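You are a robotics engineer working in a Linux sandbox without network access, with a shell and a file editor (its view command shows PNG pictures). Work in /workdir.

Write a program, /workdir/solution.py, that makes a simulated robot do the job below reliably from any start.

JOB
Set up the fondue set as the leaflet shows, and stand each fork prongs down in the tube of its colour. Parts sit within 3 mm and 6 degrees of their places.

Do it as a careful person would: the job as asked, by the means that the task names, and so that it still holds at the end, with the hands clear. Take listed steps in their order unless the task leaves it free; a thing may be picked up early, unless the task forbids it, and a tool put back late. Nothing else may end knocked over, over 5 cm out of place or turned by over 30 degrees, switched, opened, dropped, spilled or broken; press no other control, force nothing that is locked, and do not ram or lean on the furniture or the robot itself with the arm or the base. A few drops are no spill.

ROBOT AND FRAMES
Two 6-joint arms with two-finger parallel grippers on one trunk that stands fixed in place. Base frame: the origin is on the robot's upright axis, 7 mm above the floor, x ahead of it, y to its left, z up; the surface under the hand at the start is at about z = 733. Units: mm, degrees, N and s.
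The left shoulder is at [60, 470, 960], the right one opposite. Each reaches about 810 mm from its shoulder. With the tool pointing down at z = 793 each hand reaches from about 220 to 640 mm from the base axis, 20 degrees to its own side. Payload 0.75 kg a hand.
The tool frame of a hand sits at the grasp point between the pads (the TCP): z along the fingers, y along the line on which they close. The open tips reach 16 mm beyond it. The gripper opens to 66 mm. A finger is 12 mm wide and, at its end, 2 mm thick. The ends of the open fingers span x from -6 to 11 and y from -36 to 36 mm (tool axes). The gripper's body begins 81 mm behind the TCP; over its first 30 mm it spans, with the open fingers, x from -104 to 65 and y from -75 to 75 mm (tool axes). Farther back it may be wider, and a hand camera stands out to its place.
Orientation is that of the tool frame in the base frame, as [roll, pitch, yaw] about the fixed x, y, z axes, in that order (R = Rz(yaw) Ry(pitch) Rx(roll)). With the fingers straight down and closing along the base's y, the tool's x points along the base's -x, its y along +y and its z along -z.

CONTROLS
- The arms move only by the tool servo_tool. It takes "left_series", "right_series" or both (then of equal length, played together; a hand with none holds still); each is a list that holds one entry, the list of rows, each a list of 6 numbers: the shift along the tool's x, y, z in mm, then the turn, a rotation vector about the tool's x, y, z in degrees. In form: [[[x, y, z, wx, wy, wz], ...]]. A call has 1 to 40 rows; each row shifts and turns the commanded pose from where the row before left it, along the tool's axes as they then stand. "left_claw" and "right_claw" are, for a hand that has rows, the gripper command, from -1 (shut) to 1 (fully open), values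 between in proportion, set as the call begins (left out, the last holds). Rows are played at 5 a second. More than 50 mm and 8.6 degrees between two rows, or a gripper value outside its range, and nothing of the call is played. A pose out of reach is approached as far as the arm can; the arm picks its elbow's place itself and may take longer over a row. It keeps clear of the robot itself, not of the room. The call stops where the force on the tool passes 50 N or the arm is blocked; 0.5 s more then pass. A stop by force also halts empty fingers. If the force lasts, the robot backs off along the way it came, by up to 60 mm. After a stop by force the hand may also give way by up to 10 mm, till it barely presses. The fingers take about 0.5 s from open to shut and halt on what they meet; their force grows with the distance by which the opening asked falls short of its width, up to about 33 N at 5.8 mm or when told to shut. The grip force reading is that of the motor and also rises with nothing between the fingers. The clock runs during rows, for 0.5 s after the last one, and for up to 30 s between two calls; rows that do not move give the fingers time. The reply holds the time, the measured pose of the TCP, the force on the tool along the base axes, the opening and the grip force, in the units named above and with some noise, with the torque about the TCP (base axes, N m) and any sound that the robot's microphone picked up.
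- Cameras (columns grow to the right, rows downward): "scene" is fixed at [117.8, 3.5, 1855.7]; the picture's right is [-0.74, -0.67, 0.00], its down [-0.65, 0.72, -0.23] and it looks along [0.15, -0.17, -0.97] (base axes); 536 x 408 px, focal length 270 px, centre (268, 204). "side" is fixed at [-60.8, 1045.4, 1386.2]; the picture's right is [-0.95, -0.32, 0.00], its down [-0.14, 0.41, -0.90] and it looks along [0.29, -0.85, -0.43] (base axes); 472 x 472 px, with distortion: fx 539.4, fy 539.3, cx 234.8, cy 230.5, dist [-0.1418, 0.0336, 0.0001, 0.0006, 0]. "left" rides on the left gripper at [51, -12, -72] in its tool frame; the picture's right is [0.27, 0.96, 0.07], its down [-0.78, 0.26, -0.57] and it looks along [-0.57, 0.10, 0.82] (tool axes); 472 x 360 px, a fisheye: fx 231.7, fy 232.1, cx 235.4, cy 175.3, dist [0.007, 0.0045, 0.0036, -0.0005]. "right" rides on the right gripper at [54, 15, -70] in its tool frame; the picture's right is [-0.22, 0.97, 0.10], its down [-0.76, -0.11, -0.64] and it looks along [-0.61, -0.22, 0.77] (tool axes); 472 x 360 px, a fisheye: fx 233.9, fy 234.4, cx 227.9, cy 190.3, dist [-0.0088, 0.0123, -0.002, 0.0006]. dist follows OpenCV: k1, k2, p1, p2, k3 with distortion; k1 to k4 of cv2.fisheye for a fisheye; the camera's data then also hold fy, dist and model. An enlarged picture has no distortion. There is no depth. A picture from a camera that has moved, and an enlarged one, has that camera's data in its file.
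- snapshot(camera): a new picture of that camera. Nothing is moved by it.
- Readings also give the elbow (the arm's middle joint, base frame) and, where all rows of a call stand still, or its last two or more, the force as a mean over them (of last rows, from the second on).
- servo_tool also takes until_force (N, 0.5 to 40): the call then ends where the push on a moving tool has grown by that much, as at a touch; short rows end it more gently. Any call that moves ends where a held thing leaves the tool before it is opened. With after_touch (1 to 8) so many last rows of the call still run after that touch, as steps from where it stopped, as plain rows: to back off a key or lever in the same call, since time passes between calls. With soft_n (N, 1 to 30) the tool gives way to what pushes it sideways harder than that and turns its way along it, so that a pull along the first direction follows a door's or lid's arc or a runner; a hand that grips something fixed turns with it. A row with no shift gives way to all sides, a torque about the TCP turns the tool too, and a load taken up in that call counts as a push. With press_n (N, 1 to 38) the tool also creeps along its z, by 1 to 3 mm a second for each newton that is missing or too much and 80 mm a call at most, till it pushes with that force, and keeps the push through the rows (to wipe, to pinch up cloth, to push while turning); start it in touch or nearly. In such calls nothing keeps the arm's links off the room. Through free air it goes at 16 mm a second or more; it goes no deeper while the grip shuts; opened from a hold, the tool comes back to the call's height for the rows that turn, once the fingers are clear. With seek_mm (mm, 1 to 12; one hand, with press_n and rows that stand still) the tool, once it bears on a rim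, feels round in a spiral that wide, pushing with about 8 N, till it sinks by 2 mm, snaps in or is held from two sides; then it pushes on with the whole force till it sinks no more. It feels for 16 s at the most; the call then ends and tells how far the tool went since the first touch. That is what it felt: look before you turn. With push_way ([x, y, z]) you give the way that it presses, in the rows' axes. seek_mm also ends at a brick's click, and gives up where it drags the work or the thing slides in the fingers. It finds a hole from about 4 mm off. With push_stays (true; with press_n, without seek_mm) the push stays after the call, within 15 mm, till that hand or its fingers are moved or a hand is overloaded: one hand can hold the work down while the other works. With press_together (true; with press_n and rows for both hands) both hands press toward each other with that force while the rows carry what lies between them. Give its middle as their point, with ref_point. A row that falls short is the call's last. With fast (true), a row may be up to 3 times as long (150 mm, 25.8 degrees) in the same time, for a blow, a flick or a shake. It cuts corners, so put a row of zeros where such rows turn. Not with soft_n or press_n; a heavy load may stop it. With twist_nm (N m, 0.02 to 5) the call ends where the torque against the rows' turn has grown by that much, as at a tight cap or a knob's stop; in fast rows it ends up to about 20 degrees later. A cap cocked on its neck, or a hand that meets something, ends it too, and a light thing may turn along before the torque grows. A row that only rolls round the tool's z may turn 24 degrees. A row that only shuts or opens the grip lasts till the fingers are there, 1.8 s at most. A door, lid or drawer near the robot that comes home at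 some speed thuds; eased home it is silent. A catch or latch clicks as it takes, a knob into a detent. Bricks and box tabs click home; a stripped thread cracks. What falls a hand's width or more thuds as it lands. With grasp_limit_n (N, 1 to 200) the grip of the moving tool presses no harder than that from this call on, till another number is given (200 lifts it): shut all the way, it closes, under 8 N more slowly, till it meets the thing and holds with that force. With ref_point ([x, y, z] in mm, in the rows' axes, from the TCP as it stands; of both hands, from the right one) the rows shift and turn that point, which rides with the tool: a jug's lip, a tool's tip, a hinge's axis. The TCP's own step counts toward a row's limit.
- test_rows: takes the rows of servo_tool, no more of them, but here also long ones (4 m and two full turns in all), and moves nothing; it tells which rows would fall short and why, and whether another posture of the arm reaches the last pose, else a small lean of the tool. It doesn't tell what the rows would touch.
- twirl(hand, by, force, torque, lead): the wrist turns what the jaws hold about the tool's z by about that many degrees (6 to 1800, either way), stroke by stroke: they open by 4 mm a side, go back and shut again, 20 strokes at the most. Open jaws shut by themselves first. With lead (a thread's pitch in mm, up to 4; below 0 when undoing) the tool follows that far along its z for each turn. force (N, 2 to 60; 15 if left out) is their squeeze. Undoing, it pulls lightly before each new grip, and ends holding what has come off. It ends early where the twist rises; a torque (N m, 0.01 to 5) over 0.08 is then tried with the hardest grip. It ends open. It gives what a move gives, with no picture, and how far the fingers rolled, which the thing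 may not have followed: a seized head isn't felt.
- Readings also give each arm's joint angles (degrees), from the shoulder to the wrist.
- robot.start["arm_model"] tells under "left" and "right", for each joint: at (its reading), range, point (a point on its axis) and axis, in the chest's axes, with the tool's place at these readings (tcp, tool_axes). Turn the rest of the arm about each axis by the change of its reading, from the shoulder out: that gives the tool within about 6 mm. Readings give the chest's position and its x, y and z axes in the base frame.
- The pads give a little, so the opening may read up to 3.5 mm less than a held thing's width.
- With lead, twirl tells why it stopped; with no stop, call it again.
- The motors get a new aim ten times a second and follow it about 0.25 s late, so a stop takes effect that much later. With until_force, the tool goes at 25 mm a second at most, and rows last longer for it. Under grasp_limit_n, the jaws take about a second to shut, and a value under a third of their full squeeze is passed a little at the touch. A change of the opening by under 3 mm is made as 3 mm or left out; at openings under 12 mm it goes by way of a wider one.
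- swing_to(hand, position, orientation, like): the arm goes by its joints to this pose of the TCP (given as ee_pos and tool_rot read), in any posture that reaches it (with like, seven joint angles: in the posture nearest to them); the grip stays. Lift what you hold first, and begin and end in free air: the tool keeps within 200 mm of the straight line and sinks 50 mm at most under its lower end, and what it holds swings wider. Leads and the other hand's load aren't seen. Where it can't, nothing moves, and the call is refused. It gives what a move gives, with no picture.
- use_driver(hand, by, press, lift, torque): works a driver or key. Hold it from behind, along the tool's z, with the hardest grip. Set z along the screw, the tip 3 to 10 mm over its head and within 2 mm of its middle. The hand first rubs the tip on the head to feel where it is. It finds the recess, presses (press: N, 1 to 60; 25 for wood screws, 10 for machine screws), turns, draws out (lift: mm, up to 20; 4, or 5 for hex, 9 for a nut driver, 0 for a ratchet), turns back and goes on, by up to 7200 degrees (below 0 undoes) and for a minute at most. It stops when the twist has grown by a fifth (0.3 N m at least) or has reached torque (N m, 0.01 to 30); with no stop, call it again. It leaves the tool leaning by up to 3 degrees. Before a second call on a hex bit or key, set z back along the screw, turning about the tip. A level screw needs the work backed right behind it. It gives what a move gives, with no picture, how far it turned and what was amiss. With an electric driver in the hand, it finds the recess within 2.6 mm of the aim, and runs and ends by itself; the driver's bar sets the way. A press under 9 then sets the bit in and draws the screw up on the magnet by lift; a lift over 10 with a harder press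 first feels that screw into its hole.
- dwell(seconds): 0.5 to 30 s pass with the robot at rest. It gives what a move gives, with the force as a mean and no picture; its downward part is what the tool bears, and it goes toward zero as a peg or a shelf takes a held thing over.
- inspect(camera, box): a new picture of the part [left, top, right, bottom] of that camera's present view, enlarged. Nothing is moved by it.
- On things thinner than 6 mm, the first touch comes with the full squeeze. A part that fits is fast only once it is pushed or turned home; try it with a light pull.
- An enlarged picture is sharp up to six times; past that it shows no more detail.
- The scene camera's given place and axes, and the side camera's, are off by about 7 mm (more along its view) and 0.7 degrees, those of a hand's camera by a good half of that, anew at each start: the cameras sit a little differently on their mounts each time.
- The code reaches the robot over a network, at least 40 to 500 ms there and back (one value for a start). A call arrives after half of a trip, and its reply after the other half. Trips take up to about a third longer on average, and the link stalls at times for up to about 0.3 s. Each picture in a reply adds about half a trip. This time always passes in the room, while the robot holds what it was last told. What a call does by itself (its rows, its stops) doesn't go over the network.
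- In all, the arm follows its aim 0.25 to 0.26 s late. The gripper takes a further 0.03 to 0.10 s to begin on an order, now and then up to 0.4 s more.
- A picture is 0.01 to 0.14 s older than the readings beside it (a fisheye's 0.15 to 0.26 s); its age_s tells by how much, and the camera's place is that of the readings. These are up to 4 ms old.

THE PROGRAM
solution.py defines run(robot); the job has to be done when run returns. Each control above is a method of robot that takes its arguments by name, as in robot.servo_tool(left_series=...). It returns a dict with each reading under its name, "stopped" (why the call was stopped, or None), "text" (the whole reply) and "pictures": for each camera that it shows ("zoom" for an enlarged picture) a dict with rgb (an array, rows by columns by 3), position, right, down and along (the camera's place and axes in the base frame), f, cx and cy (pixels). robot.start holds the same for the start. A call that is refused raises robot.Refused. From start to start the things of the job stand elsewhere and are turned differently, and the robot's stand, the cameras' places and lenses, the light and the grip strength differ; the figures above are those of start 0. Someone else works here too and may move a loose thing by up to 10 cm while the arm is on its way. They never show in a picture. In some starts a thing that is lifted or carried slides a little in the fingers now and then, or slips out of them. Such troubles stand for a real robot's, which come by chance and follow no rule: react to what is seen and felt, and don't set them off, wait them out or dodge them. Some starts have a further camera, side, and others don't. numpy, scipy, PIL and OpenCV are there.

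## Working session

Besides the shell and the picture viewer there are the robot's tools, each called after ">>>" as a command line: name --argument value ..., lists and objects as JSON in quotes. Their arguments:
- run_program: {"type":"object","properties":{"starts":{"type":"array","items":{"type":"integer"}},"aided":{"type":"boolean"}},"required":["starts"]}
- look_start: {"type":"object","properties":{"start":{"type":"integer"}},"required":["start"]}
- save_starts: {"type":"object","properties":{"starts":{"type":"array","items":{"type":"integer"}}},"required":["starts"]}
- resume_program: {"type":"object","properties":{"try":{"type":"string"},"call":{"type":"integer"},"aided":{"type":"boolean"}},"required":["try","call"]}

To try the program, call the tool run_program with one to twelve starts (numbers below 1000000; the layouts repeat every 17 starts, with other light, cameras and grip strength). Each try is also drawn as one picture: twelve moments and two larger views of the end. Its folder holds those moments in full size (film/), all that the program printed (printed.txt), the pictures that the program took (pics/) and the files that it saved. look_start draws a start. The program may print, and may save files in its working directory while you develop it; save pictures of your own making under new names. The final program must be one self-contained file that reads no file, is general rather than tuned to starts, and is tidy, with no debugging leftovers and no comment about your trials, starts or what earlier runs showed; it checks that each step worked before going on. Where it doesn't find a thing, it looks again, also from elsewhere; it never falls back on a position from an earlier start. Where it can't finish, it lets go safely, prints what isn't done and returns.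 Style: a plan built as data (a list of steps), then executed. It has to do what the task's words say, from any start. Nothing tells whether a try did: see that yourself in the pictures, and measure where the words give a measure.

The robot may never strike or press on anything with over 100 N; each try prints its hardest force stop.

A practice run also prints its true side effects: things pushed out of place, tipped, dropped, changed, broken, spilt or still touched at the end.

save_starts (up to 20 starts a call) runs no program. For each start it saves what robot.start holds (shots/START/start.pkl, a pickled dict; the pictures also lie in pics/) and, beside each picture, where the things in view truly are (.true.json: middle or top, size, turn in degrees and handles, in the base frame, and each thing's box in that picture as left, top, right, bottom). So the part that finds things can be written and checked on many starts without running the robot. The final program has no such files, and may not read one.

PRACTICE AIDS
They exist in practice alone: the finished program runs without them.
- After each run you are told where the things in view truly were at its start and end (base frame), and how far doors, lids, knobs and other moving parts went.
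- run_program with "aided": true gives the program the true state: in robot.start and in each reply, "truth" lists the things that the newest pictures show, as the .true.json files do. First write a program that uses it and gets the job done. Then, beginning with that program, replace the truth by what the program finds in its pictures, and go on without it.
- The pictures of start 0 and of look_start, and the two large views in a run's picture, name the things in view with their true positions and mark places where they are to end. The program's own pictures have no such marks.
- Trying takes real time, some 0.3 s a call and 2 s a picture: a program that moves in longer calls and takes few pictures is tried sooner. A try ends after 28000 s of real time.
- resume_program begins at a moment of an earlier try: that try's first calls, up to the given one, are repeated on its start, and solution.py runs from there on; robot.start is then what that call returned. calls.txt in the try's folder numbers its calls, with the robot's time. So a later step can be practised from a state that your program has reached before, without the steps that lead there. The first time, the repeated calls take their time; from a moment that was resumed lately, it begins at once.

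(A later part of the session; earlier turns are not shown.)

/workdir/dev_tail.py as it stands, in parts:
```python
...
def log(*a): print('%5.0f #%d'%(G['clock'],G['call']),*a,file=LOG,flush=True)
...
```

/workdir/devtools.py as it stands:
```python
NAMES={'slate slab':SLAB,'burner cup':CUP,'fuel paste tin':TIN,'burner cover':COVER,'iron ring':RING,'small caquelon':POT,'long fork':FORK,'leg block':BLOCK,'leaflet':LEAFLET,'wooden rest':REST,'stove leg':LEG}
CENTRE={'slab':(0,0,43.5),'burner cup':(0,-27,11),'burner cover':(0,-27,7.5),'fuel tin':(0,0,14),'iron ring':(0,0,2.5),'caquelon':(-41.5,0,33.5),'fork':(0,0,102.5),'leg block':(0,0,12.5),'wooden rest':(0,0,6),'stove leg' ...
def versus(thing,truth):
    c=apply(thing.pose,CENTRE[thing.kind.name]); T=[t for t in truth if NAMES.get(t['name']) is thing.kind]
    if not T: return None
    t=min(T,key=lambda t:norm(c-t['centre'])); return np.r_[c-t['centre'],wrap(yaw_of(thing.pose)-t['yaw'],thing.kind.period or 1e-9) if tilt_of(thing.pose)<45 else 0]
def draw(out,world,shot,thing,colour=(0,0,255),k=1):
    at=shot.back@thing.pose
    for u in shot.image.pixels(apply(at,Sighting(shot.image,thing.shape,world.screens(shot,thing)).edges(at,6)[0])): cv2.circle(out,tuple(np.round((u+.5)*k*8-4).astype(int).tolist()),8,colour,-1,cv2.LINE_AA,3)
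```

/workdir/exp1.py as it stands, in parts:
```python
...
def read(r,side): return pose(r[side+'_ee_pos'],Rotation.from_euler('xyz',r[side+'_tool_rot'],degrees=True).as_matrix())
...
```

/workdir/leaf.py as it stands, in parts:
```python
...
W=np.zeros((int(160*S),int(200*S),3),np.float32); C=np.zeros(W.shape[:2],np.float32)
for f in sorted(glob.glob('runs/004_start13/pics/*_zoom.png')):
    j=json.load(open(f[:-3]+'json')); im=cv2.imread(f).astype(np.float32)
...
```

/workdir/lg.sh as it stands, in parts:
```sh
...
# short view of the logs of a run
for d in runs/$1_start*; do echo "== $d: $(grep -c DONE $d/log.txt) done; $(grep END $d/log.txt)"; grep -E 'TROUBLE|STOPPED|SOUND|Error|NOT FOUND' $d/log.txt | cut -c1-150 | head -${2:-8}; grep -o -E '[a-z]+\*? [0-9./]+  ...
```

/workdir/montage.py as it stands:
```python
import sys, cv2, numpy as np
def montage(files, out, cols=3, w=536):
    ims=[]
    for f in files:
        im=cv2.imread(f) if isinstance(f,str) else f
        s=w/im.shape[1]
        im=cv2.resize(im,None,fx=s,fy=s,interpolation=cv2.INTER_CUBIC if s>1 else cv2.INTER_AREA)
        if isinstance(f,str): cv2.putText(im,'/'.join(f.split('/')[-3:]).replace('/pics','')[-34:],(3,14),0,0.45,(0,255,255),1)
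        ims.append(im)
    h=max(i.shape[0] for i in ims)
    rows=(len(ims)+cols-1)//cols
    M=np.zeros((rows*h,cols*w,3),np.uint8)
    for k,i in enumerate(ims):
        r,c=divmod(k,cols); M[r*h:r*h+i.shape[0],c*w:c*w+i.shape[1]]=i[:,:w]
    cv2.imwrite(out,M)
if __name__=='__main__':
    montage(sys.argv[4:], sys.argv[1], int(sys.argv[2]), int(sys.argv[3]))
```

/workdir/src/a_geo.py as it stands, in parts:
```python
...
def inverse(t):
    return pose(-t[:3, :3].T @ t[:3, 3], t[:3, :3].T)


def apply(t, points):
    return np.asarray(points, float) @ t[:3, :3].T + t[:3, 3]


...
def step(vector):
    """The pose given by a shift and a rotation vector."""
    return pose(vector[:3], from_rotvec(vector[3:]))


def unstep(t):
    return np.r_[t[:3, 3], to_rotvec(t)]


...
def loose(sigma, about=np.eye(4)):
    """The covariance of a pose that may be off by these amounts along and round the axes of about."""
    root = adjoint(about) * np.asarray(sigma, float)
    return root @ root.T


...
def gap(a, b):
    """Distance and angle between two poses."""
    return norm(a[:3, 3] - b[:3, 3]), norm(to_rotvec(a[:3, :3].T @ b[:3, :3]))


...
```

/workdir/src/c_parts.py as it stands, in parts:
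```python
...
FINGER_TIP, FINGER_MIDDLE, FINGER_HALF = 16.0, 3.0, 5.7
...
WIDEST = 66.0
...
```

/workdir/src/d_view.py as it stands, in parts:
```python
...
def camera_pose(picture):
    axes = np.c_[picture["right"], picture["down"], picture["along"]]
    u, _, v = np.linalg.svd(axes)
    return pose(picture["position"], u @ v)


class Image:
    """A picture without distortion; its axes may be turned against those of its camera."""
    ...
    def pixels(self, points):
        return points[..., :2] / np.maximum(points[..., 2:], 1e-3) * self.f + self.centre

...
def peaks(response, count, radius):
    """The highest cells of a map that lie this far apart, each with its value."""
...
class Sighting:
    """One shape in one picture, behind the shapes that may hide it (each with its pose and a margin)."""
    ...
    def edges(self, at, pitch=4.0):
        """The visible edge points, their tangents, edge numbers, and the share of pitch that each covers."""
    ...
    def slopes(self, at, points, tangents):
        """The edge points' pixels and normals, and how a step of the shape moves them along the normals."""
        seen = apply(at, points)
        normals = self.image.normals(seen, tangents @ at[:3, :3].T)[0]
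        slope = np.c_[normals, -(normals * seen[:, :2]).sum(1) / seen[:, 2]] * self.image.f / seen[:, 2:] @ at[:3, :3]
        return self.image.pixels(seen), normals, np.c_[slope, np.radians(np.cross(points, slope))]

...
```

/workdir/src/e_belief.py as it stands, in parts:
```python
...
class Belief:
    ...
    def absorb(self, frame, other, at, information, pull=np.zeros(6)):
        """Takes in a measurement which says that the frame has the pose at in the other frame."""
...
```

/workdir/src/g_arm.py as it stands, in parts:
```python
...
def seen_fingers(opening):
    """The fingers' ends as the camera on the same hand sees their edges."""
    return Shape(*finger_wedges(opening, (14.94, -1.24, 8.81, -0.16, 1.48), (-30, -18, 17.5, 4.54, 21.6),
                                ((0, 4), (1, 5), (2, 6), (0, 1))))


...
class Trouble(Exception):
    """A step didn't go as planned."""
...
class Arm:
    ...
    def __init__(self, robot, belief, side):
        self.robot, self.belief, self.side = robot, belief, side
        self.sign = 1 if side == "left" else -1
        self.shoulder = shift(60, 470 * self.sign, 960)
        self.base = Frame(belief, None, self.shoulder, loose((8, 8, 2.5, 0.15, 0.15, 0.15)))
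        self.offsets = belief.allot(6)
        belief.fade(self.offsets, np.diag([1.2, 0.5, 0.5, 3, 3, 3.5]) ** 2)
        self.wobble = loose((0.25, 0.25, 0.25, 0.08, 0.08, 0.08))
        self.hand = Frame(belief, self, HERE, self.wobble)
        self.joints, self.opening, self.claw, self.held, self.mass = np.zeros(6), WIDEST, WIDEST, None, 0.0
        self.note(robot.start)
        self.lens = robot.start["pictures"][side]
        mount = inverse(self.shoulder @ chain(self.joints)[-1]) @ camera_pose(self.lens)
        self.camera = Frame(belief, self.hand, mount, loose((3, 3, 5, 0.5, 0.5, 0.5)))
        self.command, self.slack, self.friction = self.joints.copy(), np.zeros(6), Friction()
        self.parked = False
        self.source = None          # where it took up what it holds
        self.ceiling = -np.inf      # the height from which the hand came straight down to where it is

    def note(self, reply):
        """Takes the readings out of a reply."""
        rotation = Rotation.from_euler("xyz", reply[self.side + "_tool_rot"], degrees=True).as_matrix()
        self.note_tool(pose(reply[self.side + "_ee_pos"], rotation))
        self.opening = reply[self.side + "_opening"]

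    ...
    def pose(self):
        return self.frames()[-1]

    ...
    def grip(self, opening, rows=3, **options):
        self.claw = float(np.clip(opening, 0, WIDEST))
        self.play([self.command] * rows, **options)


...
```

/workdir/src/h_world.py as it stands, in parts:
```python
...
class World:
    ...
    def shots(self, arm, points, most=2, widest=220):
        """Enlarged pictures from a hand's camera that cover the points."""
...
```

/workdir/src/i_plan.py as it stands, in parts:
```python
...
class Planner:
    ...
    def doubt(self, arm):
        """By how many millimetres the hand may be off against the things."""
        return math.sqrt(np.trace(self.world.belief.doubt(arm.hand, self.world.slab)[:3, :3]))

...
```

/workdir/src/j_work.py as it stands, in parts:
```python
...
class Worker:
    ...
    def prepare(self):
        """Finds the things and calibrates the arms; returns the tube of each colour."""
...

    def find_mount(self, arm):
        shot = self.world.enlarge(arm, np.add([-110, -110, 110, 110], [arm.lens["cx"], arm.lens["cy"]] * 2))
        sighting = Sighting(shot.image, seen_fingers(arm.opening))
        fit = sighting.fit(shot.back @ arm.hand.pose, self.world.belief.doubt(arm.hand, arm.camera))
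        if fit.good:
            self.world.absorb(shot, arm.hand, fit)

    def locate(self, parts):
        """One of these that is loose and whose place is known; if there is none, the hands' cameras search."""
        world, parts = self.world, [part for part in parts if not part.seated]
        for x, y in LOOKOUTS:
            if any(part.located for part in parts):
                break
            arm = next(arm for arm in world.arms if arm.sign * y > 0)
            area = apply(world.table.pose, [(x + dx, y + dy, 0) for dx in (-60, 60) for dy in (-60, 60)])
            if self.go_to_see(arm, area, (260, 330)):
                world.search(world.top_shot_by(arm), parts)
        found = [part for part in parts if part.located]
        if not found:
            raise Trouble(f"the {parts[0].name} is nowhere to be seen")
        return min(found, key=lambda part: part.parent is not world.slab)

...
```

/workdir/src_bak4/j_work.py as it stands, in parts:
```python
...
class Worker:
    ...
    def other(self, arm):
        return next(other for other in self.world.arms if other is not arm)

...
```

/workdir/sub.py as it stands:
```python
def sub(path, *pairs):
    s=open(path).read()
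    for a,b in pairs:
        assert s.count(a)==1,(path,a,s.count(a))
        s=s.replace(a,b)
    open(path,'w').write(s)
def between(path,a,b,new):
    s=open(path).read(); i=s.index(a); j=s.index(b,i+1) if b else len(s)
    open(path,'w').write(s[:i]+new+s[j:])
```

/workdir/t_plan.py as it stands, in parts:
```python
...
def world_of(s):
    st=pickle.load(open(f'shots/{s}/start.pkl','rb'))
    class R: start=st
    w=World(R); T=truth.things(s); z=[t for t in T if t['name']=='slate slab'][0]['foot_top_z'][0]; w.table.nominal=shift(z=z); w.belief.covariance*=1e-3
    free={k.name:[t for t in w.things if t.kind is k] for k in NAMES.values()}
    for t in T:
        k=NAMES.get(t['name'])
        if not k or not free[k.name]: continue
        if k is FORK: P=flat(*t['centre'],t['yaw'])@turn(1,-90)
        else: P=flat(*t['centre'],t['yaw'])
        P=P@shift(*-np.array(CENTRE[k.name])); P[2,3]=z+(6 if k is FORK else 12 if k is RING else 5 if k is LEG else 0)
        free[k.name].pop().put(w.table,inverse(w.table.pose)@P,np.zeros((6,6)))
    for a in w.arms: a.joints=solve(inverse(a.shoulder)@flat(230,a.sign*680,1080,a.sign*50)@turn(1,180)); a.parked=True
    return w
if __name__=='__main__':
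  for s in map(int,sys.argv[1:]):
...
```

```bash
cd /workdir && ls runs/020_start1/pics | head -50 | tr '\n' ' '; cat dev.py | head -40; cat src/d_view.py
```

```text
000_left.json 000_left.png 000_right.json 000_right.png 000_scene.json 000_scene.png 000_side.json 000_side.png 004_scene.json 004_scene.png 005_zoom.json 005_zoom.png 006_zoom.json 006_zoom.png 007_zoom.json 007_zoom.png 008_zoom.json 008_zoom.png 009_zoom.json 009_zoom.png 010_zoom.json 010_zoom.png 011_zoom.json 011_zoom.png 012_zoom.json 012_zoom.png 013_zoom.json 013_zoom.png 016_zoom.json 016_zoom.png 017_zoom.json 017_zoom.png 020_zoom.json 020_zoom.png 022_zoom.json 022_zoom.png 027_zoom.json 027_zoom.png 028_zoom.json 028_zoom.png 031_zoom.json 031_zoom.png 033_zoom.json 033_zoom.png 038_zoom.json 038_zoom.png 042_zoom.json 042_zoom.png 050_zoom.json 050_zoom.png import glob,pickle,sys,time,json
for f in sorted(glob.glob('/workdir/src/*.py')): exec(compile(open(f).read(),f,'exec'))
from montage import montage
np.set_printoptions(precision=2,suppress=True,linewidth=200)
exec(open('/workdir/devtools.py').read())


# ---------------------------------------------------------------------------
# Pictures: projecting edges into them and measuring where the edges lie
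# ---------------------------------------------------------------------------

def camera_pose(picture):
    axes = np.c_[picture["right"], picture["down"], picture["along"]]
    u, _, v = np.linalg.svd(axes)
    return pose(picture["position"], u @ v)


class Image:
    """A picture without distortion; its axes may be turned against those of its camera."""

    def __init__(self, picture, turned=np.eye(4)):
        self.rgb = np.ascontiguousarray(picture["rgb"])
        self.f = float(picture["f"])
        self.centre = np.array([picture["cx"], picture["cy"]], float) - 0.5
        self.turned = turned
        self.size = np.array(self.rgb.shape[1::-1])
        self.tones = np.log(self.rgb.astype(np.float32) + 30)
        self.blurred = {}

    def smooth(self, sigma):
        if sigma not in self.blurred:
            self.blurred[sigma] = cv2.GaussianBlur(self.tones, (0, 0), sigma)
        return self.blurred[sigma]

    def maps(self):
        return edge_maps(self.smooth(0.8), 1)

    def pixels(self, points):
        return points[..., :2] / np.maximum(points[..., 2:], 1e-3) * self.f + self.centre

    def contains(self, pixels, border=2):
        return ((pixels >= border) & (pixels <= self.size - 1 - border)).all(-1)

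    def colours(self, points):
        pixels = self.pixels(points)
        x, y = np.round(pixels[self.contains(pixels)]).astype(int).T
        return self.tones[y, x]

    def normals(self, points, tangents):
        """Unit normals of the projected edges, and the pixels that a millimetre of edge covers."""
        along = (tangents[:, :2] - points[:, :2] / points[:, 2:] * tangents[:, 2:]) / points[:, 2:] * self.f
        length = np.linalg.norm(along, axis=1)
        return np.c_[-along[:, 1], along[:, 0]] / np.maximum(length, 1e-9)[:, None], length

    def edges_across(self, pixels, normals, reach, blur, keep=4):
        """The offsets along each normal at which edges lie, and their strengths from 0 to 1."""
        stride = max(0.5, 0.6 * blur)
        offsets = np.arange(-math.ceil(reach / stride) - 2, math.ceil(reach / stride) + 3) * stride
        tangents = np.c_[normals[:, 1], -normals[:, 0]]
        line = pixels[:, None] + offsets[None, :, None] * normals[:, None]
        side = 1.2 * blur * tangents[:, None]
        strips = [cv2.remap(self.smooth(blur), (line + k * side).astype(np.float32), None, cv2.INTER_CUBIC,
                            borderMode=cv2.BORDER_REPLICATE) for k in (-1, 0, 1)]
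        across = np.linalg.norm(np.gradient(sum(strips) / 3, stride, axis=1), axis=2)
        along = np.linalg.norm(strips[2] - strips[0], axis=2) / (2.4 * blur)
        before, here, after = across[:, :-2], across[:, 1:-1], across[:, 2:]
        contrast = (np.maximum(here - 1.5 * along[:, 1:-1], 0) * math.hypot(blur, 0.8)) ** 2
        strength = contrast / (contrast + 0.05 ** 2) * (0.7 + 0.3 * contrast / (contrast + 0.2 ** 2))
        strength *= (here > before) & (here >= after) & self.contains(line[:, 1:-1], 1)
        peak = offsets[1:-1] + stride * 0.5 * (before - after) / np.minimum(before - 2 * here + after, -1e-9)
        best = np.argsort(-strength * np.exp(-0.5 * (offsets[1:-1] / reach) ** 2), axis=1)[:, :keep]
        strength = np.take_along_axis(strength, best, 1)
        return np.where(strength > 0, np.take_along_axis(peak, best, 1), 0), strength


DIRECTIONS = 12     # of edges
SEEN = 0.38         # the share of its edges by which a thing counts as seen


def edge_maps(tones, slack):
    """For each edge direction, how well each pixel serves as such an edge, at half the picture's size."""
    gx, gy = cv2.Scharr(tones, -1, 1, 0, scale=1 / 32), cv2.Scharr(tones, -1, 0, 1, scale=1 / 32)
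    xx, yy, xy = (sum(cv2.split(product)) for product in (gx * gx, gy * gy, gx * gy))
    power = np.hypot(xx - yy, 2 * xy)
    angle = 0.5 * np.arctan2(2 * xy, xx - yy)
    ridge = power / (cv2.dilate(power, np.ones((3, 3))) + 1e-9)
    strength = 255 * power / (power + 0.04 ** 2) * ridge
    kernel = cv2.getStructuringElement(cv2.MORPH_ELLIPSE, (2 * slack + 1,) * 2)
    maps = []
    for k in range(DIRECTIONS):
        fit = np.cos(angle - np.float32(k * np.pi / DIRECTIONS)) ** 2
        fit *= fit * fit
        single = cv2.dilate((strength * fit * fit).astype(np.uint8), kernel)
        maps.append(cv2.GaussianBlur(single, (0, 0), 1.2)[::2, ::2].astype(np.uint16))
    return maps


def match_edges(maps, pixels, normals, low, size):
    """The mean edge response of at most 250 points, shifted from low on in steps of two pixels."""
    total = np.zeros(size[::-1], np.uint16)
    bins = np.round(np.arctan2(normals[:, 1], normals[:, 0]) / np.pi * DIRECTIONS).astype(int) % DIRECTIONS
    height, width = maps[0].shape
    for (x, y), k in zip(np.round((pixels + low) / 2).astype(int).tolist(), bins.tolist()):
        x0, y0, x1, y1 = max(x, 0), max(y, 0), min(x + size[0], width), min(y + size[1], height)
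        if x0 < x1 and y0 < y1:
            total[y0 - y:y1 - y, x0 - x:x1 - x] += maps[k][y0:y1, x0:x1]
    return total.astype(np.float32) / (255 * max(len(pixels), 1))


def peaks(response, count, radius):
    """The highest cells of a map that lie this far apart, each with its value."""
    found = []
    for _ in range(count):
        row, column = map(int, np.unravel_index(response.argmax(), response.shape))
        found.append(((row, column), float(response[row, column])))
        cv2.circle(response, (column, row), radius, -1.0, -1)
    return found


def some(count, most):
    return np.unique(np.linspace(0, count - 1, min(count, most)).astype(int))


@dataclass
class Fit:
    """A shape's pose in the axes of a picture, and what the edges tell about a step from there."""
    at: np.ndarray
    score: float = 0.0
    length: float = 0.0
    information: np.ndarray = None
    pull: np.ndarray = None

    @property
    def good(self):
        return self.score > SEEN

    @property
    def hidden(self):
        """Whether too little of the shape would show to tell anything."""
        return self.length < 40


class Sighting:
    """One shape in one picture, behind the shapes that may hide it (each with its pose and a margin)."""

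    def __init__(self, image, shape, screens=()):
        self.image, self.shape, self.screens = image, shape, screens

    def scale(self, at):
        """Pixels per millimetre."""
        return self.image.f / max(apply(at, self.shape.middle)[2], 60.0)

    def edges(self, at, pitch=4.0):
        """The visible edge points, their tangents, edge numbers, and the share of pitch that each covers."""
        eye, spacing = inverse(at)[:3, 3], pitch / self.scale(at)
        points, tangents, numbers = self.shape.outline(eye, spacing)
        seen = apply(at, points)
        keep = np.flatnonzero((seen[:, 2] > 15) & self.image.contains(self.image.pixels(seen)))
        keep = keep[~self.shape.hides(points[keep], eye)]
        for shape, place, margin in self.screens:
            back = inverse(place)
            keep = keep[~shape.hides(apply(back, seen[keep]), back[:3, 3], margin)]
        stretch = self.image.normals(seen[keep], tangents[keep] @ at[:3, :3].T)[1]
        return points[keep], tangents[keep], numbers[keep], np.minimum(1, stretch * spacing / pitch)

    def slopes(self, at, points, tangents):
        """The edge points' pixels and normals, and how a step of the shape moves them along the normals."""
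        seen = apply(at, points)
        normals = self.image.normals(seen, tangents @ at[:3, :3].T)[0]
        slope = np.c_[normals, -(normals * seen[:, :2]).sum(1) / seen[:, 2]] * self.image.f / seen[:, 2:] @ at[:3, :3]
        return self.image.pixels(seen), normals, np.c_[slope, np.radians(np.cross(points, slope))]

    def fit(self, expected, covariance):
        """The best fit among the poses that the covariance allows."""
        points, tangents, _, cover = self.edges(expected, 8.0)
        if cover.sum() < 5:
            return Fit(expected)
        slopes = self.slopes(expected, points, tangents)[2]
        doubt = float(np.sqrt(np.percentile(((slopes @ covariance) * slopes).sum(1), 98)))
        if doubt < 2.5:
            return self.settle(expected, expected, covariance, doubt + 0.7)
        starts = self.guesses(expected, covariance, points[cover > 0.4], tangents[cover > 0.4])
        fits = [self.settle(start, expected, covariance, 3.5) for start in starts]
        surprise = [self.surprise(fit, expected, covariance) for fit in fits]
        return max(zip(fits, surprise), key=lambda pair: pair[0].score - 0.003 * pair[1])[0]

    @staticmethod
    def surprise(fit, expected, covariance):
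        off = unstep(inverse(expected) @ fit.at)
        return float(off @ np.linalg.solve(covariance + 0.1 ** 2 * np.eye(6), off))

    def guesses(self, expected, covariance, points, tangents, keep=4):
        """Poses drawn from the covariance, each slid over the picture to where its edges match best."""
        if len(points) < 5:
            return [expected]
        chosen = some(len(points), 160)
        points, tangents, image = points[chosen], tangents[chosen], self.image
        middle = points[np.argmin(np.linalg.norm(points - points.mean(0), axis=1))]
        seen = apply(expected, middle)
        across = np.c_[np.eye(2), -seen[:2] / seen[2]] * image.f / seen[2] @ expected[:3, :3]
        moves = np.c_[across, np.radians(np.cross(middle, across))]
        spot = moves @ covariance @ moves.T + 2.0 * np.eye(2)
        gain = covariance @ moves.T @ np.linalg.inv(spot)
        values, vectors = np.linalg.eigh(covariance - gain @ moves @ covariance)
        root = vectors * np.sqrt(np.maximum(values, 0))
        bend = np.sqrt(np.percentile(((self.slopes(expected, points, tangents)[2] @ root) ** 2).sum(1), 90))
        draws = np.random.default_rng(0).normal(size=(int(np.clip(2 * bend ** 2, 1, 150)), 6))
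        draws[0] = 0
        reach = 2 * np.ceil(np.clip(1.7 * np.sqrt(np.diag(spot)), 2, 90)).astype(int)
        shifts = np.stack(np.meshgrid(*(np.arange(-r, r + 1, 2) for r in reach)), -1)
        penalty = 0.004 * ((shifts @ np.linalg.inv(spot)) * shifts).sum(-1)
        found = []
        for draw in draws:
            at = expected @ step(root @ draw)
            pixels, normals, _ = self.slopes(at, points, tangents)
            response = match_edges(image.maps, pixels, normals, -reach, tuple(reach + 1)) - penalty
            for peak, value in peaks(response, keep, 3):
                found.append((value - 0.002 * draw @ draw, at, image.pixels(apply(at, middle)) + shifts[peak]))
        starts = []
        for _, at, aim in sorted(found, key=lambda entry: -entry[0])[:keep]:
            for _ in range(3):
                at = at @ step(gain @ (aim - image.pixels(apply(at, middle))))
            starts.append(at)
        return starts

    def settle(self, at, expected, covariance, slack):
        """Draws the shape onto the edges near it, with a tolerance in pixels that shrinks by rounds."""
        finest = max(0.9, 0.25 * self.scale(at))
        rounds = [s for s in slack * 0.65 ** np.arange(6) if s > 1.1 * finest] + [finest] * 2
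        for sigma in rounds:
            points, tangents, numbers, cover = self.edges(at)
            if cover.sum() < 8:
                return Fit(at)
            pixels, normals, slopes = self.slopes(at, points, tangents)
            offsets, strength = self.image.edges_across(pixels, normals, 2.5 * sigma + 1, 0.8)
            back, move = unstep(inverse(at) @ expected), np.zeros(6)
            for _ in range(4):
                near = strength * np.exp(-0.5 * ((offsets - (slopes @ move)[:, None]) / sigma) ** 2)
                shares = near / (near.sum(1, keepdims=True) + 0.15) * cover[:, None]
                # The points of one edge share its errors, so a long edge counts for less than their sum.
                crowd = np.bincount(numbers, shares.sum(1))[numbers]
                weights = shares / ((0.6 * sigma) ** 2 + crowd * (0.25 * finest) ** 2)[:, None]
                information = slopes.T @ (slopes * weights.sum(1)[:, None])
                pull = slopes.T @ (weights * offsets).sum(1)
                move = back + covariance @ np.linalg.solve(np.eye(6) + information @ covariance,
                                                           pull - information @ back)
            at = at @ step(move)
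        score = float(near.max(1) @ cover / cover.sum())
        return Fit(at, score, 4.0 * cover.sum() / self.scale(at), information, pull - information @ move)
```

```bash
cd /workdir && cat devtools.py; cat runs/020_start1/pics/027_zoom.json; echo; sed -n 12,26p runs/020_start1/calls.txt; ls *.py
```

```text
NAMES={'slate slab':SLAB,'burner cup':CUP,'fuel paste tin':TIN,'burner cover':COVER,'iron ring':RING,'small caquelon':POT,'long fork':FORK,'leg block':BLOCK,'leaflet':LEAFLET,'wooden rest':REST,'stove leg':LEG}
CENTRE={'slab':(0,0,43.5),'burner cup':(0,-27,11),'burner cover':(0,-27,7.5),'fuel tin':(0,0,14),'iron ring':(0,0,2.5),'caquelon':(-41.5,0,33.5),'fork':(0,0,102.5),'leg block':(0,0,12.5),'wooden rest':(0,0,6),'stove leg':(0,0,44.5),'leaflet':(0,70,131)}
def versus(thing,truth):
    c=apply(thing.pose,CENTRE[thing.kind.name]); T=[t for t in truth if NAMES.get(t['name']) is thing.kind]
    if not T: return None
    t=min(T,key=lambda t:norm(c-t['centre'])); return np.r_[c-t['centre'],wrap(yaw_of(thing.pose)-t['yaw'],thing.kind.period or 1e-9) if tilt_of(thing.pose)<45 else 0]
def draw(out,world,shot,thing,colour=(0,0,255),k=1):
    at=shot.back@thing.pose
    for u in shot.image.pixels(apply(at,Sighting(shot.image,thing.shape,world.screens(shot,thing)).edges(at,6)[0])): cv2.circle(out,tuple(np.round((u+.5)*k*8-4).astype(int).tolist()),8,colour,-1,cv2.LINE_AA,3)
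{"position": [454.5, 103.0, 872.9], "right": [0.4772, 0.5618, -0.6757], "down": [0.639, 0.306, 0.7057], "along": [0.6032, -0.7686, -0.2129], "f": 438.4, "cx": 235.8, "cy": 235.8, "age_s": 0.247}
12 9.7 s inspect
13 32.1 s servo_tool
14 32.4 s inspect
15 32.9 s inspect
16 37.4 s servo_tool
17 37.7 s inspect
18 40.9 s servo_tool
19 41.2 s inspect
20 47.7 s servo_tool
21 53.9 s servo_tool
22 54.2 s inspect
23 54.7 s inspect
24 59.4 s servo_tool
25 59.8 s inspect
26 63.9 s servo_tool
calib1.py
calib2.py
calib3.py
calib4.py
calib5.py
calib6.py
calib7.py
dev.py
dev_tail.py
devtools.py
exp1.py
exp2.py
exp_head.py
fing.py
fing2.py
fric.py
grip0.py
leaf.py
montage.py
ortho0.py
shapes_dev.py
solution.py
sub.py
t2.py
t_col.py
t_edges.py
t_head.py
t_plan.py
t_pot.py
t_q.py
t_q2.py
t_see.py
t_top.py
t_v.py
t_why.py
tab.py
truth.py
x_ctl.py
x_keep.py
x_modes.py
x_tip.py
x_views.py
```

```bash
cd /workdir && cat > t_mount.py <<'E'
from dev import *
import re,os
def load(p):
    j=json.load(open(p[:-4]+'.json')); j['rgb']=cv2.imread(p)[...,::-1]; return j
def cases(pattern):
    for d in sorted(glob.glob(pattern)):
        if not os.path.exists(d+'/log.txt'): continue
        calls=[l.split() for l in open(d+'/calls.txt')]
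        piccalls=[int(c[0]) for c in calls if c[-1]=='inspect']
        zooms=sorted(glob.glob(d+'/pics/*_zoom.png'),key=lambda p:int(os.path.basename(p).split('_')[0]))
        s=int(d.split('start')[1])
        if not os.path.exists(f'shots/{s}/start.pkl'): continue
        st=pickle.load(open(f'shots/{s}/start.pkl','rb'))
        for side,m in zip(('right','left'),re.findall(r'#(\d+) mount (.*)',open(d+'/log.txt').read())):
            pic=load(zooms[piccalls.index(int(m[0]))])
            tool=pose(st[side+'_ee_pos'],Rotation.from_euler('xyz',st[side+'_tool_rot'],degrees=True).as_matrix())
            yield d,side,pic,inverse(tool)@camera_pose(st['pictures'][side]),m[1]
if __name__=='__main__':
    outs=[]
    for d,side,pic,mount,txt in cases(sys.argv[1]):
        im=Image(pic); sg=Sighting(im,seen_fingers(66))
        cov=loose((3,3,5,.5,.5,.5),mount)
        fit=sg.fit(inverse(mount),cov)
        print(d,side,'%.2f'%fit.score,unstep(inverse(mount)@inverse(fit.at)),txt)
        out=np.ascontiguousarray((255*(im.rgb[...,::-1]/255.)**.5).astype('u1'))
        for u in im.pixels(apply(fit.at,sg.edges(fit.at,8)[0])): cv2.circle(out,tuple(np.round(u).astype(int).tolist()),1,(0,0,255),-1)
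        cv2.imwrite('/tmp/m_%s_%s.png'%(d.split('/')[1],side),out)
E
python t_mount.py 'runs/0[12]*' | sort -k2,2 -k1.15 | cut -c6-100
```

```text
Traceback (most recent call last):
  File "/workdir/t_mount.py", line 20, in <module>
    for d,side,pic,mount,txt in cases(sys.argv[1]):
                                ~~~~~^^^^^^^^^^^^^
  File "/workdir/t_mount.py", line 15, in cases
    pic=load(zooms[piccalls.index(int(m[0]))])
             ~~~~~^^^^^^^^^^^^^^^^^^^^^^^^^^^
IndexError: list index out of range
```

```bash
cd /workdir && for d in runs/020_start1 runs/019_start* runs/015_start*; do echo $d $(ls $d/pics/*zoom.png | wc -l) $(grep -c inspect $d/calls.txt); done; for f in runs/020_start1/pics/0[12]?_zoom.json; do echo $f $(cut -c1-40 $f) $(grep -o '"f": [0-9.]*' $f); done; ls runs | tr '\n' ' '
```

```text
runs/020_start1 386 386
runs/019_start4 0 103
runs/015_start2 0 0
runs/015_start4 0 0
runs/020_start1/pics/010_zoom.json {"position": [156.8, -343.2, 1807.4], "r "f": 1144.5
runs/020_start1/pics/011_zoom.json {"position": [156.8, -343.2, 1807.4], "r "f": 1144.3
runs/020_start1/pics/012_zoom.json {"position": [156.8, -343.2, 1807.4], "r "f": 1144.3
runs/020_start1/pics/013_zoom.json {"position": [156.8, -343.2, 1807.4], "r "f": 1144.3
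runs/020_start1/pics/016_zoom.json {"position": [534.6, -308.3, 921.3], "ri "f": 435.3
runs/020_start1/pics/017_zoom.json {"position": [534.6, -308.3, 921.3], "ri "f": 316.1
runs/020_start1/pics/020_zoom.json {"position": [383.1, -177.0, 940.9], "ri "f": 291.0
runs/020_start1/pics/022_zoom.json {"position": [315.8, -95.2, 843.1], "rig "f": 276.7
runs/020_start1/pics/027_zoom.json {"position": [454.5, 103.0, 872.9], "rig "f": 438.4
runs/020_start1/pics/028_zoom.json {"position": [454.5, 103.0, 872.9], "rig "f": 255.0
002_start0 003_start1 003_start13 004_start13 005_start0 006_start13 006_start4 007_start0 007_start1 007_start13 007_start2 007_start3 007_start4 007_start5 007_start6 008_start10 008_start7 008_start8 008_start9 009_start14 009_start15 009_start7 009_start9 010_start4 011_start4 012_start4 013_start4 014_start4 015_start2 015_start4 016_start4 017_start7 018_start2 018_start4 018_start7 019_start4 020_start0 020_start1 020_start4 020_start7 ls: cannot access 'runs/019_start4/pics/*zoom.png': No such file or directory
ls: cannot access 'runs/015_start2/pics/*zoom.png': No such file or directory
ls: cannot access 'runs/015_start4/pics/*zoom.png': No such file or directory
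```

```bash
cd /workdir && python t_mount.py 'runs/020*' | cut -c6-110; python montage.py /tmp/m.png 3 472 /tmp/m_020_start1_left.png /tmp/m_020_start4_left.png /tmp/m_020_start7_left.png /tmp/m_020_start0_left.png /tmp/m_020_start1_right.png /tmp/m_020_start0_right.png
```

```text
020_start0 right 0.78 [ 1.33  2.29 -3.62 -0.04  0.19 -0.12] [ 1.3  2.3 -3.6 -0.   0.2 -0.1]
020_start0 left 0.77 [-1.08 -1.73  4.85  0.32 -0.13  0.19] [-1.1 -1.7  4.9  0.3 -0.1  0.2]
020_start1 right 0.70 [ 1.27  1.24  0.32  0.03 -0.29  0.27] [ 1.3  1.2  0.3  0.  -0.3  0.3]
020_start1 left 0.61 [-0.53 -1.59 11.5   0.25 -0.5   1.42] [-0.5 -1.6 11.5  0.2 -0.5  1.4]
020_start4 right 0.75 [-1.58  2.24 -2.35 -0.12 -0.21  0.29] [-1.6  2.2 -2.4 -0.1 -0.2  0.3]
020_start4 left 0.79 [ 2.49  0.38  1.02 -0.15  0.14 -0.23] [ 2.5  0.4  1.  -0.2  0.1 -0.2]
020_start7 right 0.85 [-2.55  1.52  3.9   0.35 -0.15  0.42] [-2.6  1.5  3.9  0.4 -0.1  0.4]
020_start7 left 0.69 [ 1.21  1.48  6.54 -0.37 -0.1  -0.63] [ 1.2  1.5  6.5 -0.4 -0.1 -0.6]
```

View /tmp/m.png

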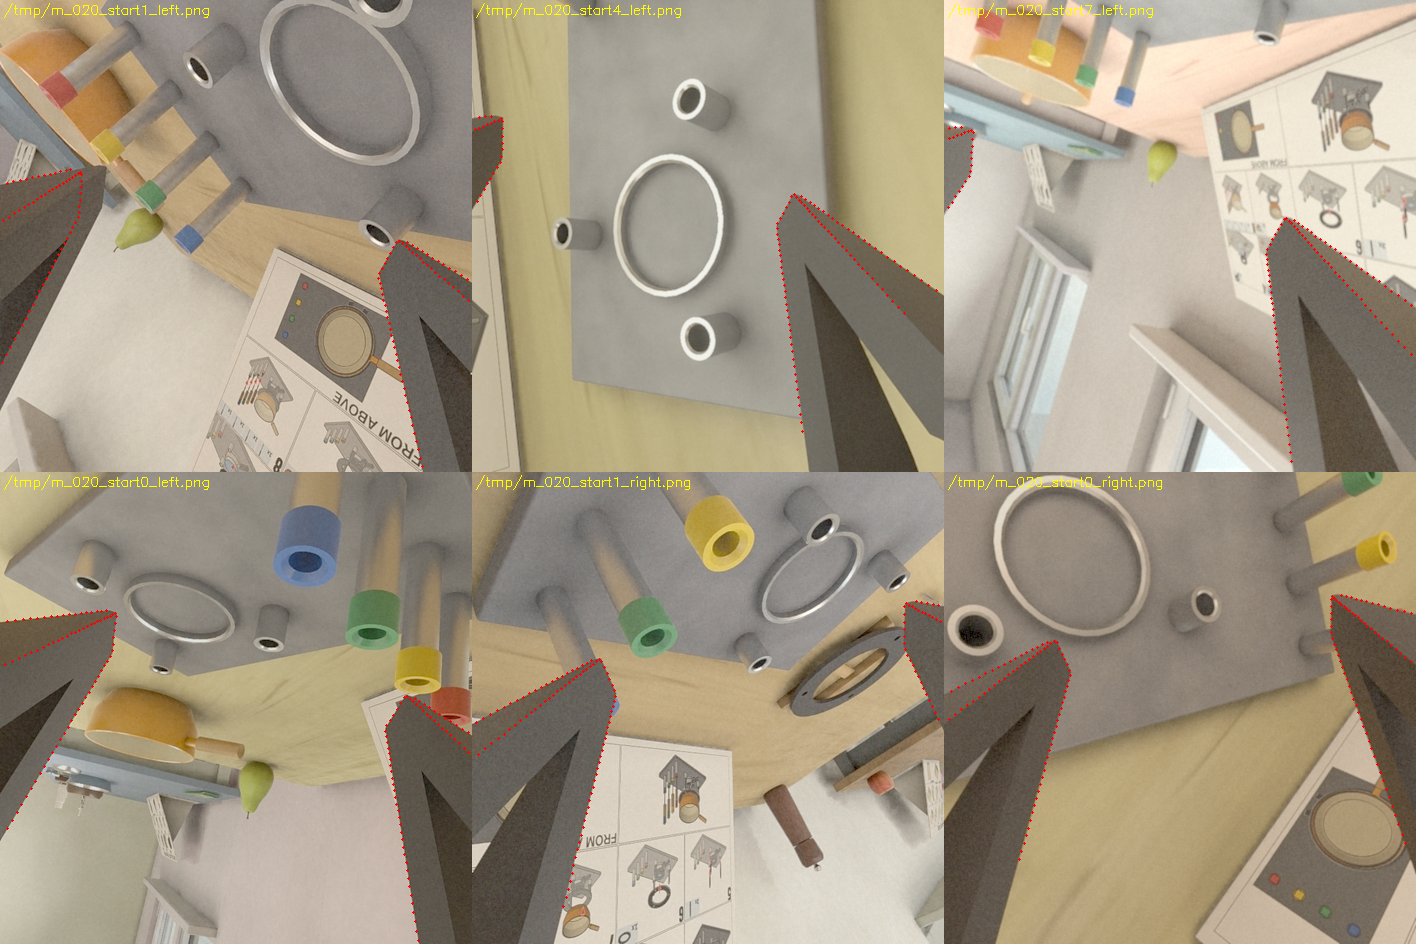

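```bash
cd /workdir && cp -r src src_bak5 && python - <<'E'
from sub import *
sub('src/d_view.py',
('''    def fit(self, expected, covariance):
        """The best fit among the poses that the covariance allows."""''','''    def fit(self, expected, covariance, tries=4):
        """The best fit among the poses that the covariance allows."""'''),
('tangents[cover > 0.4])\n','tangents[cover > 0.4], tries)\n'),
('points, tangents, keep=4):','points, tangents, keep):'),
('for peak, value in peaks(response, keep, 3):','for peak, value in peaks(response, 4, 3):'))
E
for k in 8 16 40; do sed "s/sg.fit(inverse(mount),cov)/sg.fit(inverse(mount),cov,$k)/" t_mount.py > /tmp/t_m.py; cp /tmp/t_m.py t_m.py; time python t_m.py 'runs/020*' | cut -c6-70; done 2>&1 | grep -v -E '^$|user|sys'; rm t_m.py; cat exp_head.py; cat x_tip.py | head -20; cat build.sh
```

```text
020_start0 right 0.78 [ 1.34  2.29 -3.62 -0.04  0.19 -0.12] [ 1.3
020_start0 left 0.77 [-1.08 -1.72  4.85  0.33 -0.13  0.19] [-1.1 
020_start1 right 0.70 [ 1.27  1.24  0.32  0.03 -0.29  0.27] [ 1.3
020_start1 left 0.74 [-4.27 -0.42  5.32  0.38  0.2  -0.03] [-0.5 
020_start4 right 0.75 [-1.58  2.25 -2.35 -0.11 -0.21  0.29] [-1.6
020_start4 left 0.79 [ 2.49  0.38  1.02 -0.15  0.14 -0.23] [ 2.5 
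020_start7 right 0.85 [-2.55  1.51  3.9   0.35 -0.15  0.42] [-2.6
020_start7 left 0.69 [ 1.21  1.48  6.54 -0.37 -0.1  -0.63] [ 1.2 
real	0m1.753s
020_start0 right 0.78 [ 1.34  2.29 -3.62 -0.04  0.19 -0.12] [ 1.3
020_start0 left 0.77 [-1.1  -1.73  4.85  0.32 -0.12  0.18] [-1.1 
020_start1 right 0.70 [ 1.27  1.24  0.32  0.03 -0.29  0.27] [ 1.3
020_start1 left 0.74 [-4.27 -0.42  5.32  0.38  0.2  -0.03] [-0.5 
020_start4 right 0.75 [-1.58  2.25 -2.35 -0.11 -0.21  0.29] [-1.6
020_start4 left 0.79 [ 2.49  0.38  1.03 -0.15  0.14 -0.23] [ 2.5 
020_start7 right 0.85 [-2.56  1.51  3.89  0.34 -0.15  0.42] [-2.6
020_start7 left 0.69 [ 1.19  1.47  6.53 -0.38 -0.09 -0.63] [ 1.2 
real	0m2.261s
020_start0 right 0.78 [ 1.33  2.29 -3.62 -0.04  0.19 -0.12] [ 1.3
020_start0 left 0.77 [-1.08 -1.73  4.85  0.32 -0.13  0.19] [-1.1 
020_start1 right 0.70 [ 1.26  1.25  0.32  0.03 -0.29  0.27] [ 1.3
020_start1 left 0.74 [-4.29 -0.41  5.32  0.39  0.21 -0.03] [-0.5 
020_start4 right 0.75 [-1.58  2.23 -2.35 -0.12 -0.21  0.29] [-1.6
020_start4 left 0.79 [ 2.5   0.39  1.03 -0.15  0.14 -0.23] [ 2.5 
020_start7 right 0.85 [-2.55  1.51  3.89  0.34 -0.15  0.42] [-2.6
020_start7 left 0.69 [ 1.19  1.47  6.53 -0.38 -0.09 -0.63] [ 1.2 
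real	0m3.939s
import pickle
UPPER, UPPER_BEND, FORE, HAND = 305.8, 11.27, 300.0, 199.7
LIM = np.array([[-175,175],[-104,70],[2,178],[-175,175],[-105,126],[-175,175.]])
def shoulder(side): return np.array([60., 470. if side=='left' else -470., 960.])
def signs(side): return np.array([-1,1,1,-1,1,-1.]) if side=='left' else np.ones(6)
def fk(q, side):
    t = pose(shoulder(side)) @ turn(2,q[0]) @ turn(1,q[1]+UPPER_BEND) @ shift(z=UPPER) @ turn(1,q[2]-UPPER_BEND) @ shift(z=FORE)
    return t @ turn(2,q[3]) @ turn(1,q[4]) @ turn(2,q[5]) @ shift(z=HAND)
def ik(t, side):
    w = t[:3,3]-HAND*t[:3,2]-shoulder(side)
    q0 = math.degrees(math.atan2(w[1],w[0])); r=math.hypot(w[0],w[1]); d=math.hypot(r,w[2])
    c=(d*d-UPPER**2-FORE**2)/(2*UPPER*FORE)
    if abs(c)>0.985: return None
    e=math.acos(c)
    q1=math.degrees(math.atan2(r,w[2])-math.atan2(FORE*math.sin(e),UPPER+FORE*c))-UPPER_BEND; q2=math.degrees(e)+UPPER_BEND
    m=(turn(2,q0)@turn(1,q1+q2))[:3,:3].T@t[:3,:3]
    q=np.array([q0,q1,q2,math.degrees(math.atan2(m[1,2],m[0,2])),math.degrees(math.acos(np.clip(m[2,2],-1,1))),math.degrees(math.atan2(m[2,1],-m[2,0]))])
    if np.any(q<LIM[:,0]+3) or np.any(q>LIM[:,1]-3): return None
    return q
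def rpy(t): return Rotation.from_matrix(t[:3,:3]).as_euler('xyz',degrees=True).tolist()
def read(r,side): return pose(r[side+'_ee_pos'],Rotation.from_euler('xyz',r[side+'_tool_rot'],degrees=True).as_matrix())
def joints(r,side): return np.delete(r[side+'_joint angles'],2)*signs(side)
def campose(p): return pose(p['position'],np.c_[p['right'],p['down'],p['along']])
def swing(robot,side,t):
    q=ik(t,side)
    return robot.swing_to(hand=side,position=t[:3,3].tolist(),orientation=rpy(t),like=np.insert(q*signs(side),2,0).tolist())
def fish(p,T,X):
    d=apply(inverse(T),X); th=np.arctan2(np.hypot(d[:,0],d[:,1]),d[:,2]); k=p['dist']
    td=th*(1+k[0]*th**2+k[1]*th**4+k[2]*th**6+k[3]*th**8)
    return unit(d[:,:2])*td[:,None]*[p['f'],p['fy']]+[p['cx'],p['cy']]
def run(robot):
    st=robot.start; log=[]
    T={t['name']:t for t in st['truth']}
    rng=np.random.default_rng(1)
    for side in('left','right'):
        print(side, gap(fk(joints(st,side),side),read(st,side)), ik(read(st,side),side), joints(st,side))
    cam={s:inverse(read(st,s))@campose(st['pictures'][s]) for s in('left','right')}
    def park(side):
        s=1 if side=='left' else -1
        return swing(robot,side,flat(230,s*680,1080,s*50)@turn(1,180))
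    park('left'); park('right')
    def zoom(camera,box,tag,r=None):
        z=robot.inspect(camera=camera,box=[float(b) for b in box])
        log.append(dict(tag=tag,camera=camera,box=box,pic=z['pictures']['zoom'],read=r and {k:v for k,v in r.items() if k not in('pictures','text')}))
def experiment(robot):
    robot.start['pictures']['left']=robot.snapshot(camera='left')['pictures']['left']
    robot.start['pictures']['right']=robot.snapshot(camera='right')['pictures']['right']
    b=Belief(); arm=Arm(robot,b,'left'); g=FORK.grasps[3]; P=arm.hand.pose@inverse(g.at)
    log(inverse(g.at))
    for k,(z,h) in enumerate(((20,25),(20,40),(80,70))):
        px=arm.fisheye(apply(P,[[0,0,z]]))[0]; px=np.clip(px,h,np.array([472,360])-h)
        pic=robot.inspect(camera='left',box=[float(v) for v in (*(px-h),*(px+h))])['pictures']['zoom']
        cv2.imwrite('tip%d.png'%k,pic['rgb'][...,::-1]); log(px,pic['f'],pic['rgb'].shape)
#!/bin/bash
# build.sh            -> final program;  build.sh dev [extra.py] -> instrumented
cd /workdir
cat src/*.py > solution.py
if [ "$1" = dev ]; then cat devtools.py dev_tail.py $2 >> solution.py; fi
python3 -m py_compile solution.py && wc -l solution.py
```

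```bash
cd /workdir && python - <<'E'
from sub import *
sub('src/d_view.py',
('''        starts = []
        for _, at, aim in sorted(found, key=lambda entry: -entry[0])[:keep]:
            for _ in range(3):
                at = at @ step(gain @ (aim - image.pixels(apply(at, middle))))
            starts.append(at)
        return starts
''','''        starts, traces = [], []
        for _, at, aim in sorted(found, key=lambda entry: -entry[0])[:4 * keep]:
            for _ in range(3):
                at = at @ step(gain @ (aim - image.pixels(apply(at, middle))))
            pixels, normals, _ = self.slopes(at, points, tangents)
            if all(np.percentile(np.abs(((pixels - other) * normals).sum(1)), 80) > 2.5 for other in traces):
                starts.append(at)
                traces.append(pixels)
        return starts[:keep]
'''),
('covariance, tries=4):','covariance, tries=5):'))
between('src/j_work.py','    def find_mount(self, arm):','    def locate(self, parts):','''    def find_mount(self, arm):
        """Fits the fingers at three openings, and takes the fit that agrees best with the other two."""
        world, found = self.world, []
        for opening in (34, 50, WIDEST):
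            arm.grip(opening, 5)
            ends = [(x, y * (opening / 2 + 6), z) for x, z in ((-8, 0), (10, FINGER_TIP + 12)) for y in (-1, 1)]
            shot = world.shots(arm, apply(arm.hand.pose, ends), 1)[0]
            sighting = Sighting(shot.image, seen_fingers(arm.opening))
            found.append((shot, sighting.fit(shot.back @ arm.hand.pose, world.belief.doubt(arm.hand, arm.camera), 16)))
        shot, fit = min(found, key=lambda entry: sum(gap(entry[1].at, other.at)[0] for _, other in found))
        if not fit.good:
            raise Trouble(f"the {arm.side} camera doesn't show the fingers")
        world.absorb(shot, arm.hand, fit)

''')
E
cat sub.py; cat > x_mount.py <<'E'
_f=Sighting.fit
def _fit(s,e,c,tries=5):
    f=_f(s,e,c,tries)
    if tries==16: log('FING %.2f'%f.score,unstep(inverse(e)@f.at))
    return f
Sighting.fit=_fit
def experiment(robot):
    w=Worker(robot); w.prepare()
E
./build.sh dev x_mount.py
```

```text
def sub(path, *pairs):
    s=open(path).read()
    for a,b in pairs:
        assert s.count(a)==1,(path,a,s.count(a))
        s=s.replace(a,b)
    open(path,'w').write(s)
def between(path,a,b,new):
    s=open(path).read(); i=s.index(a); j=s.index(b,i+1) if b else len(s)
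    open(path,'w').write(s[:i]+new+s[j:])
2155 solution.py
```

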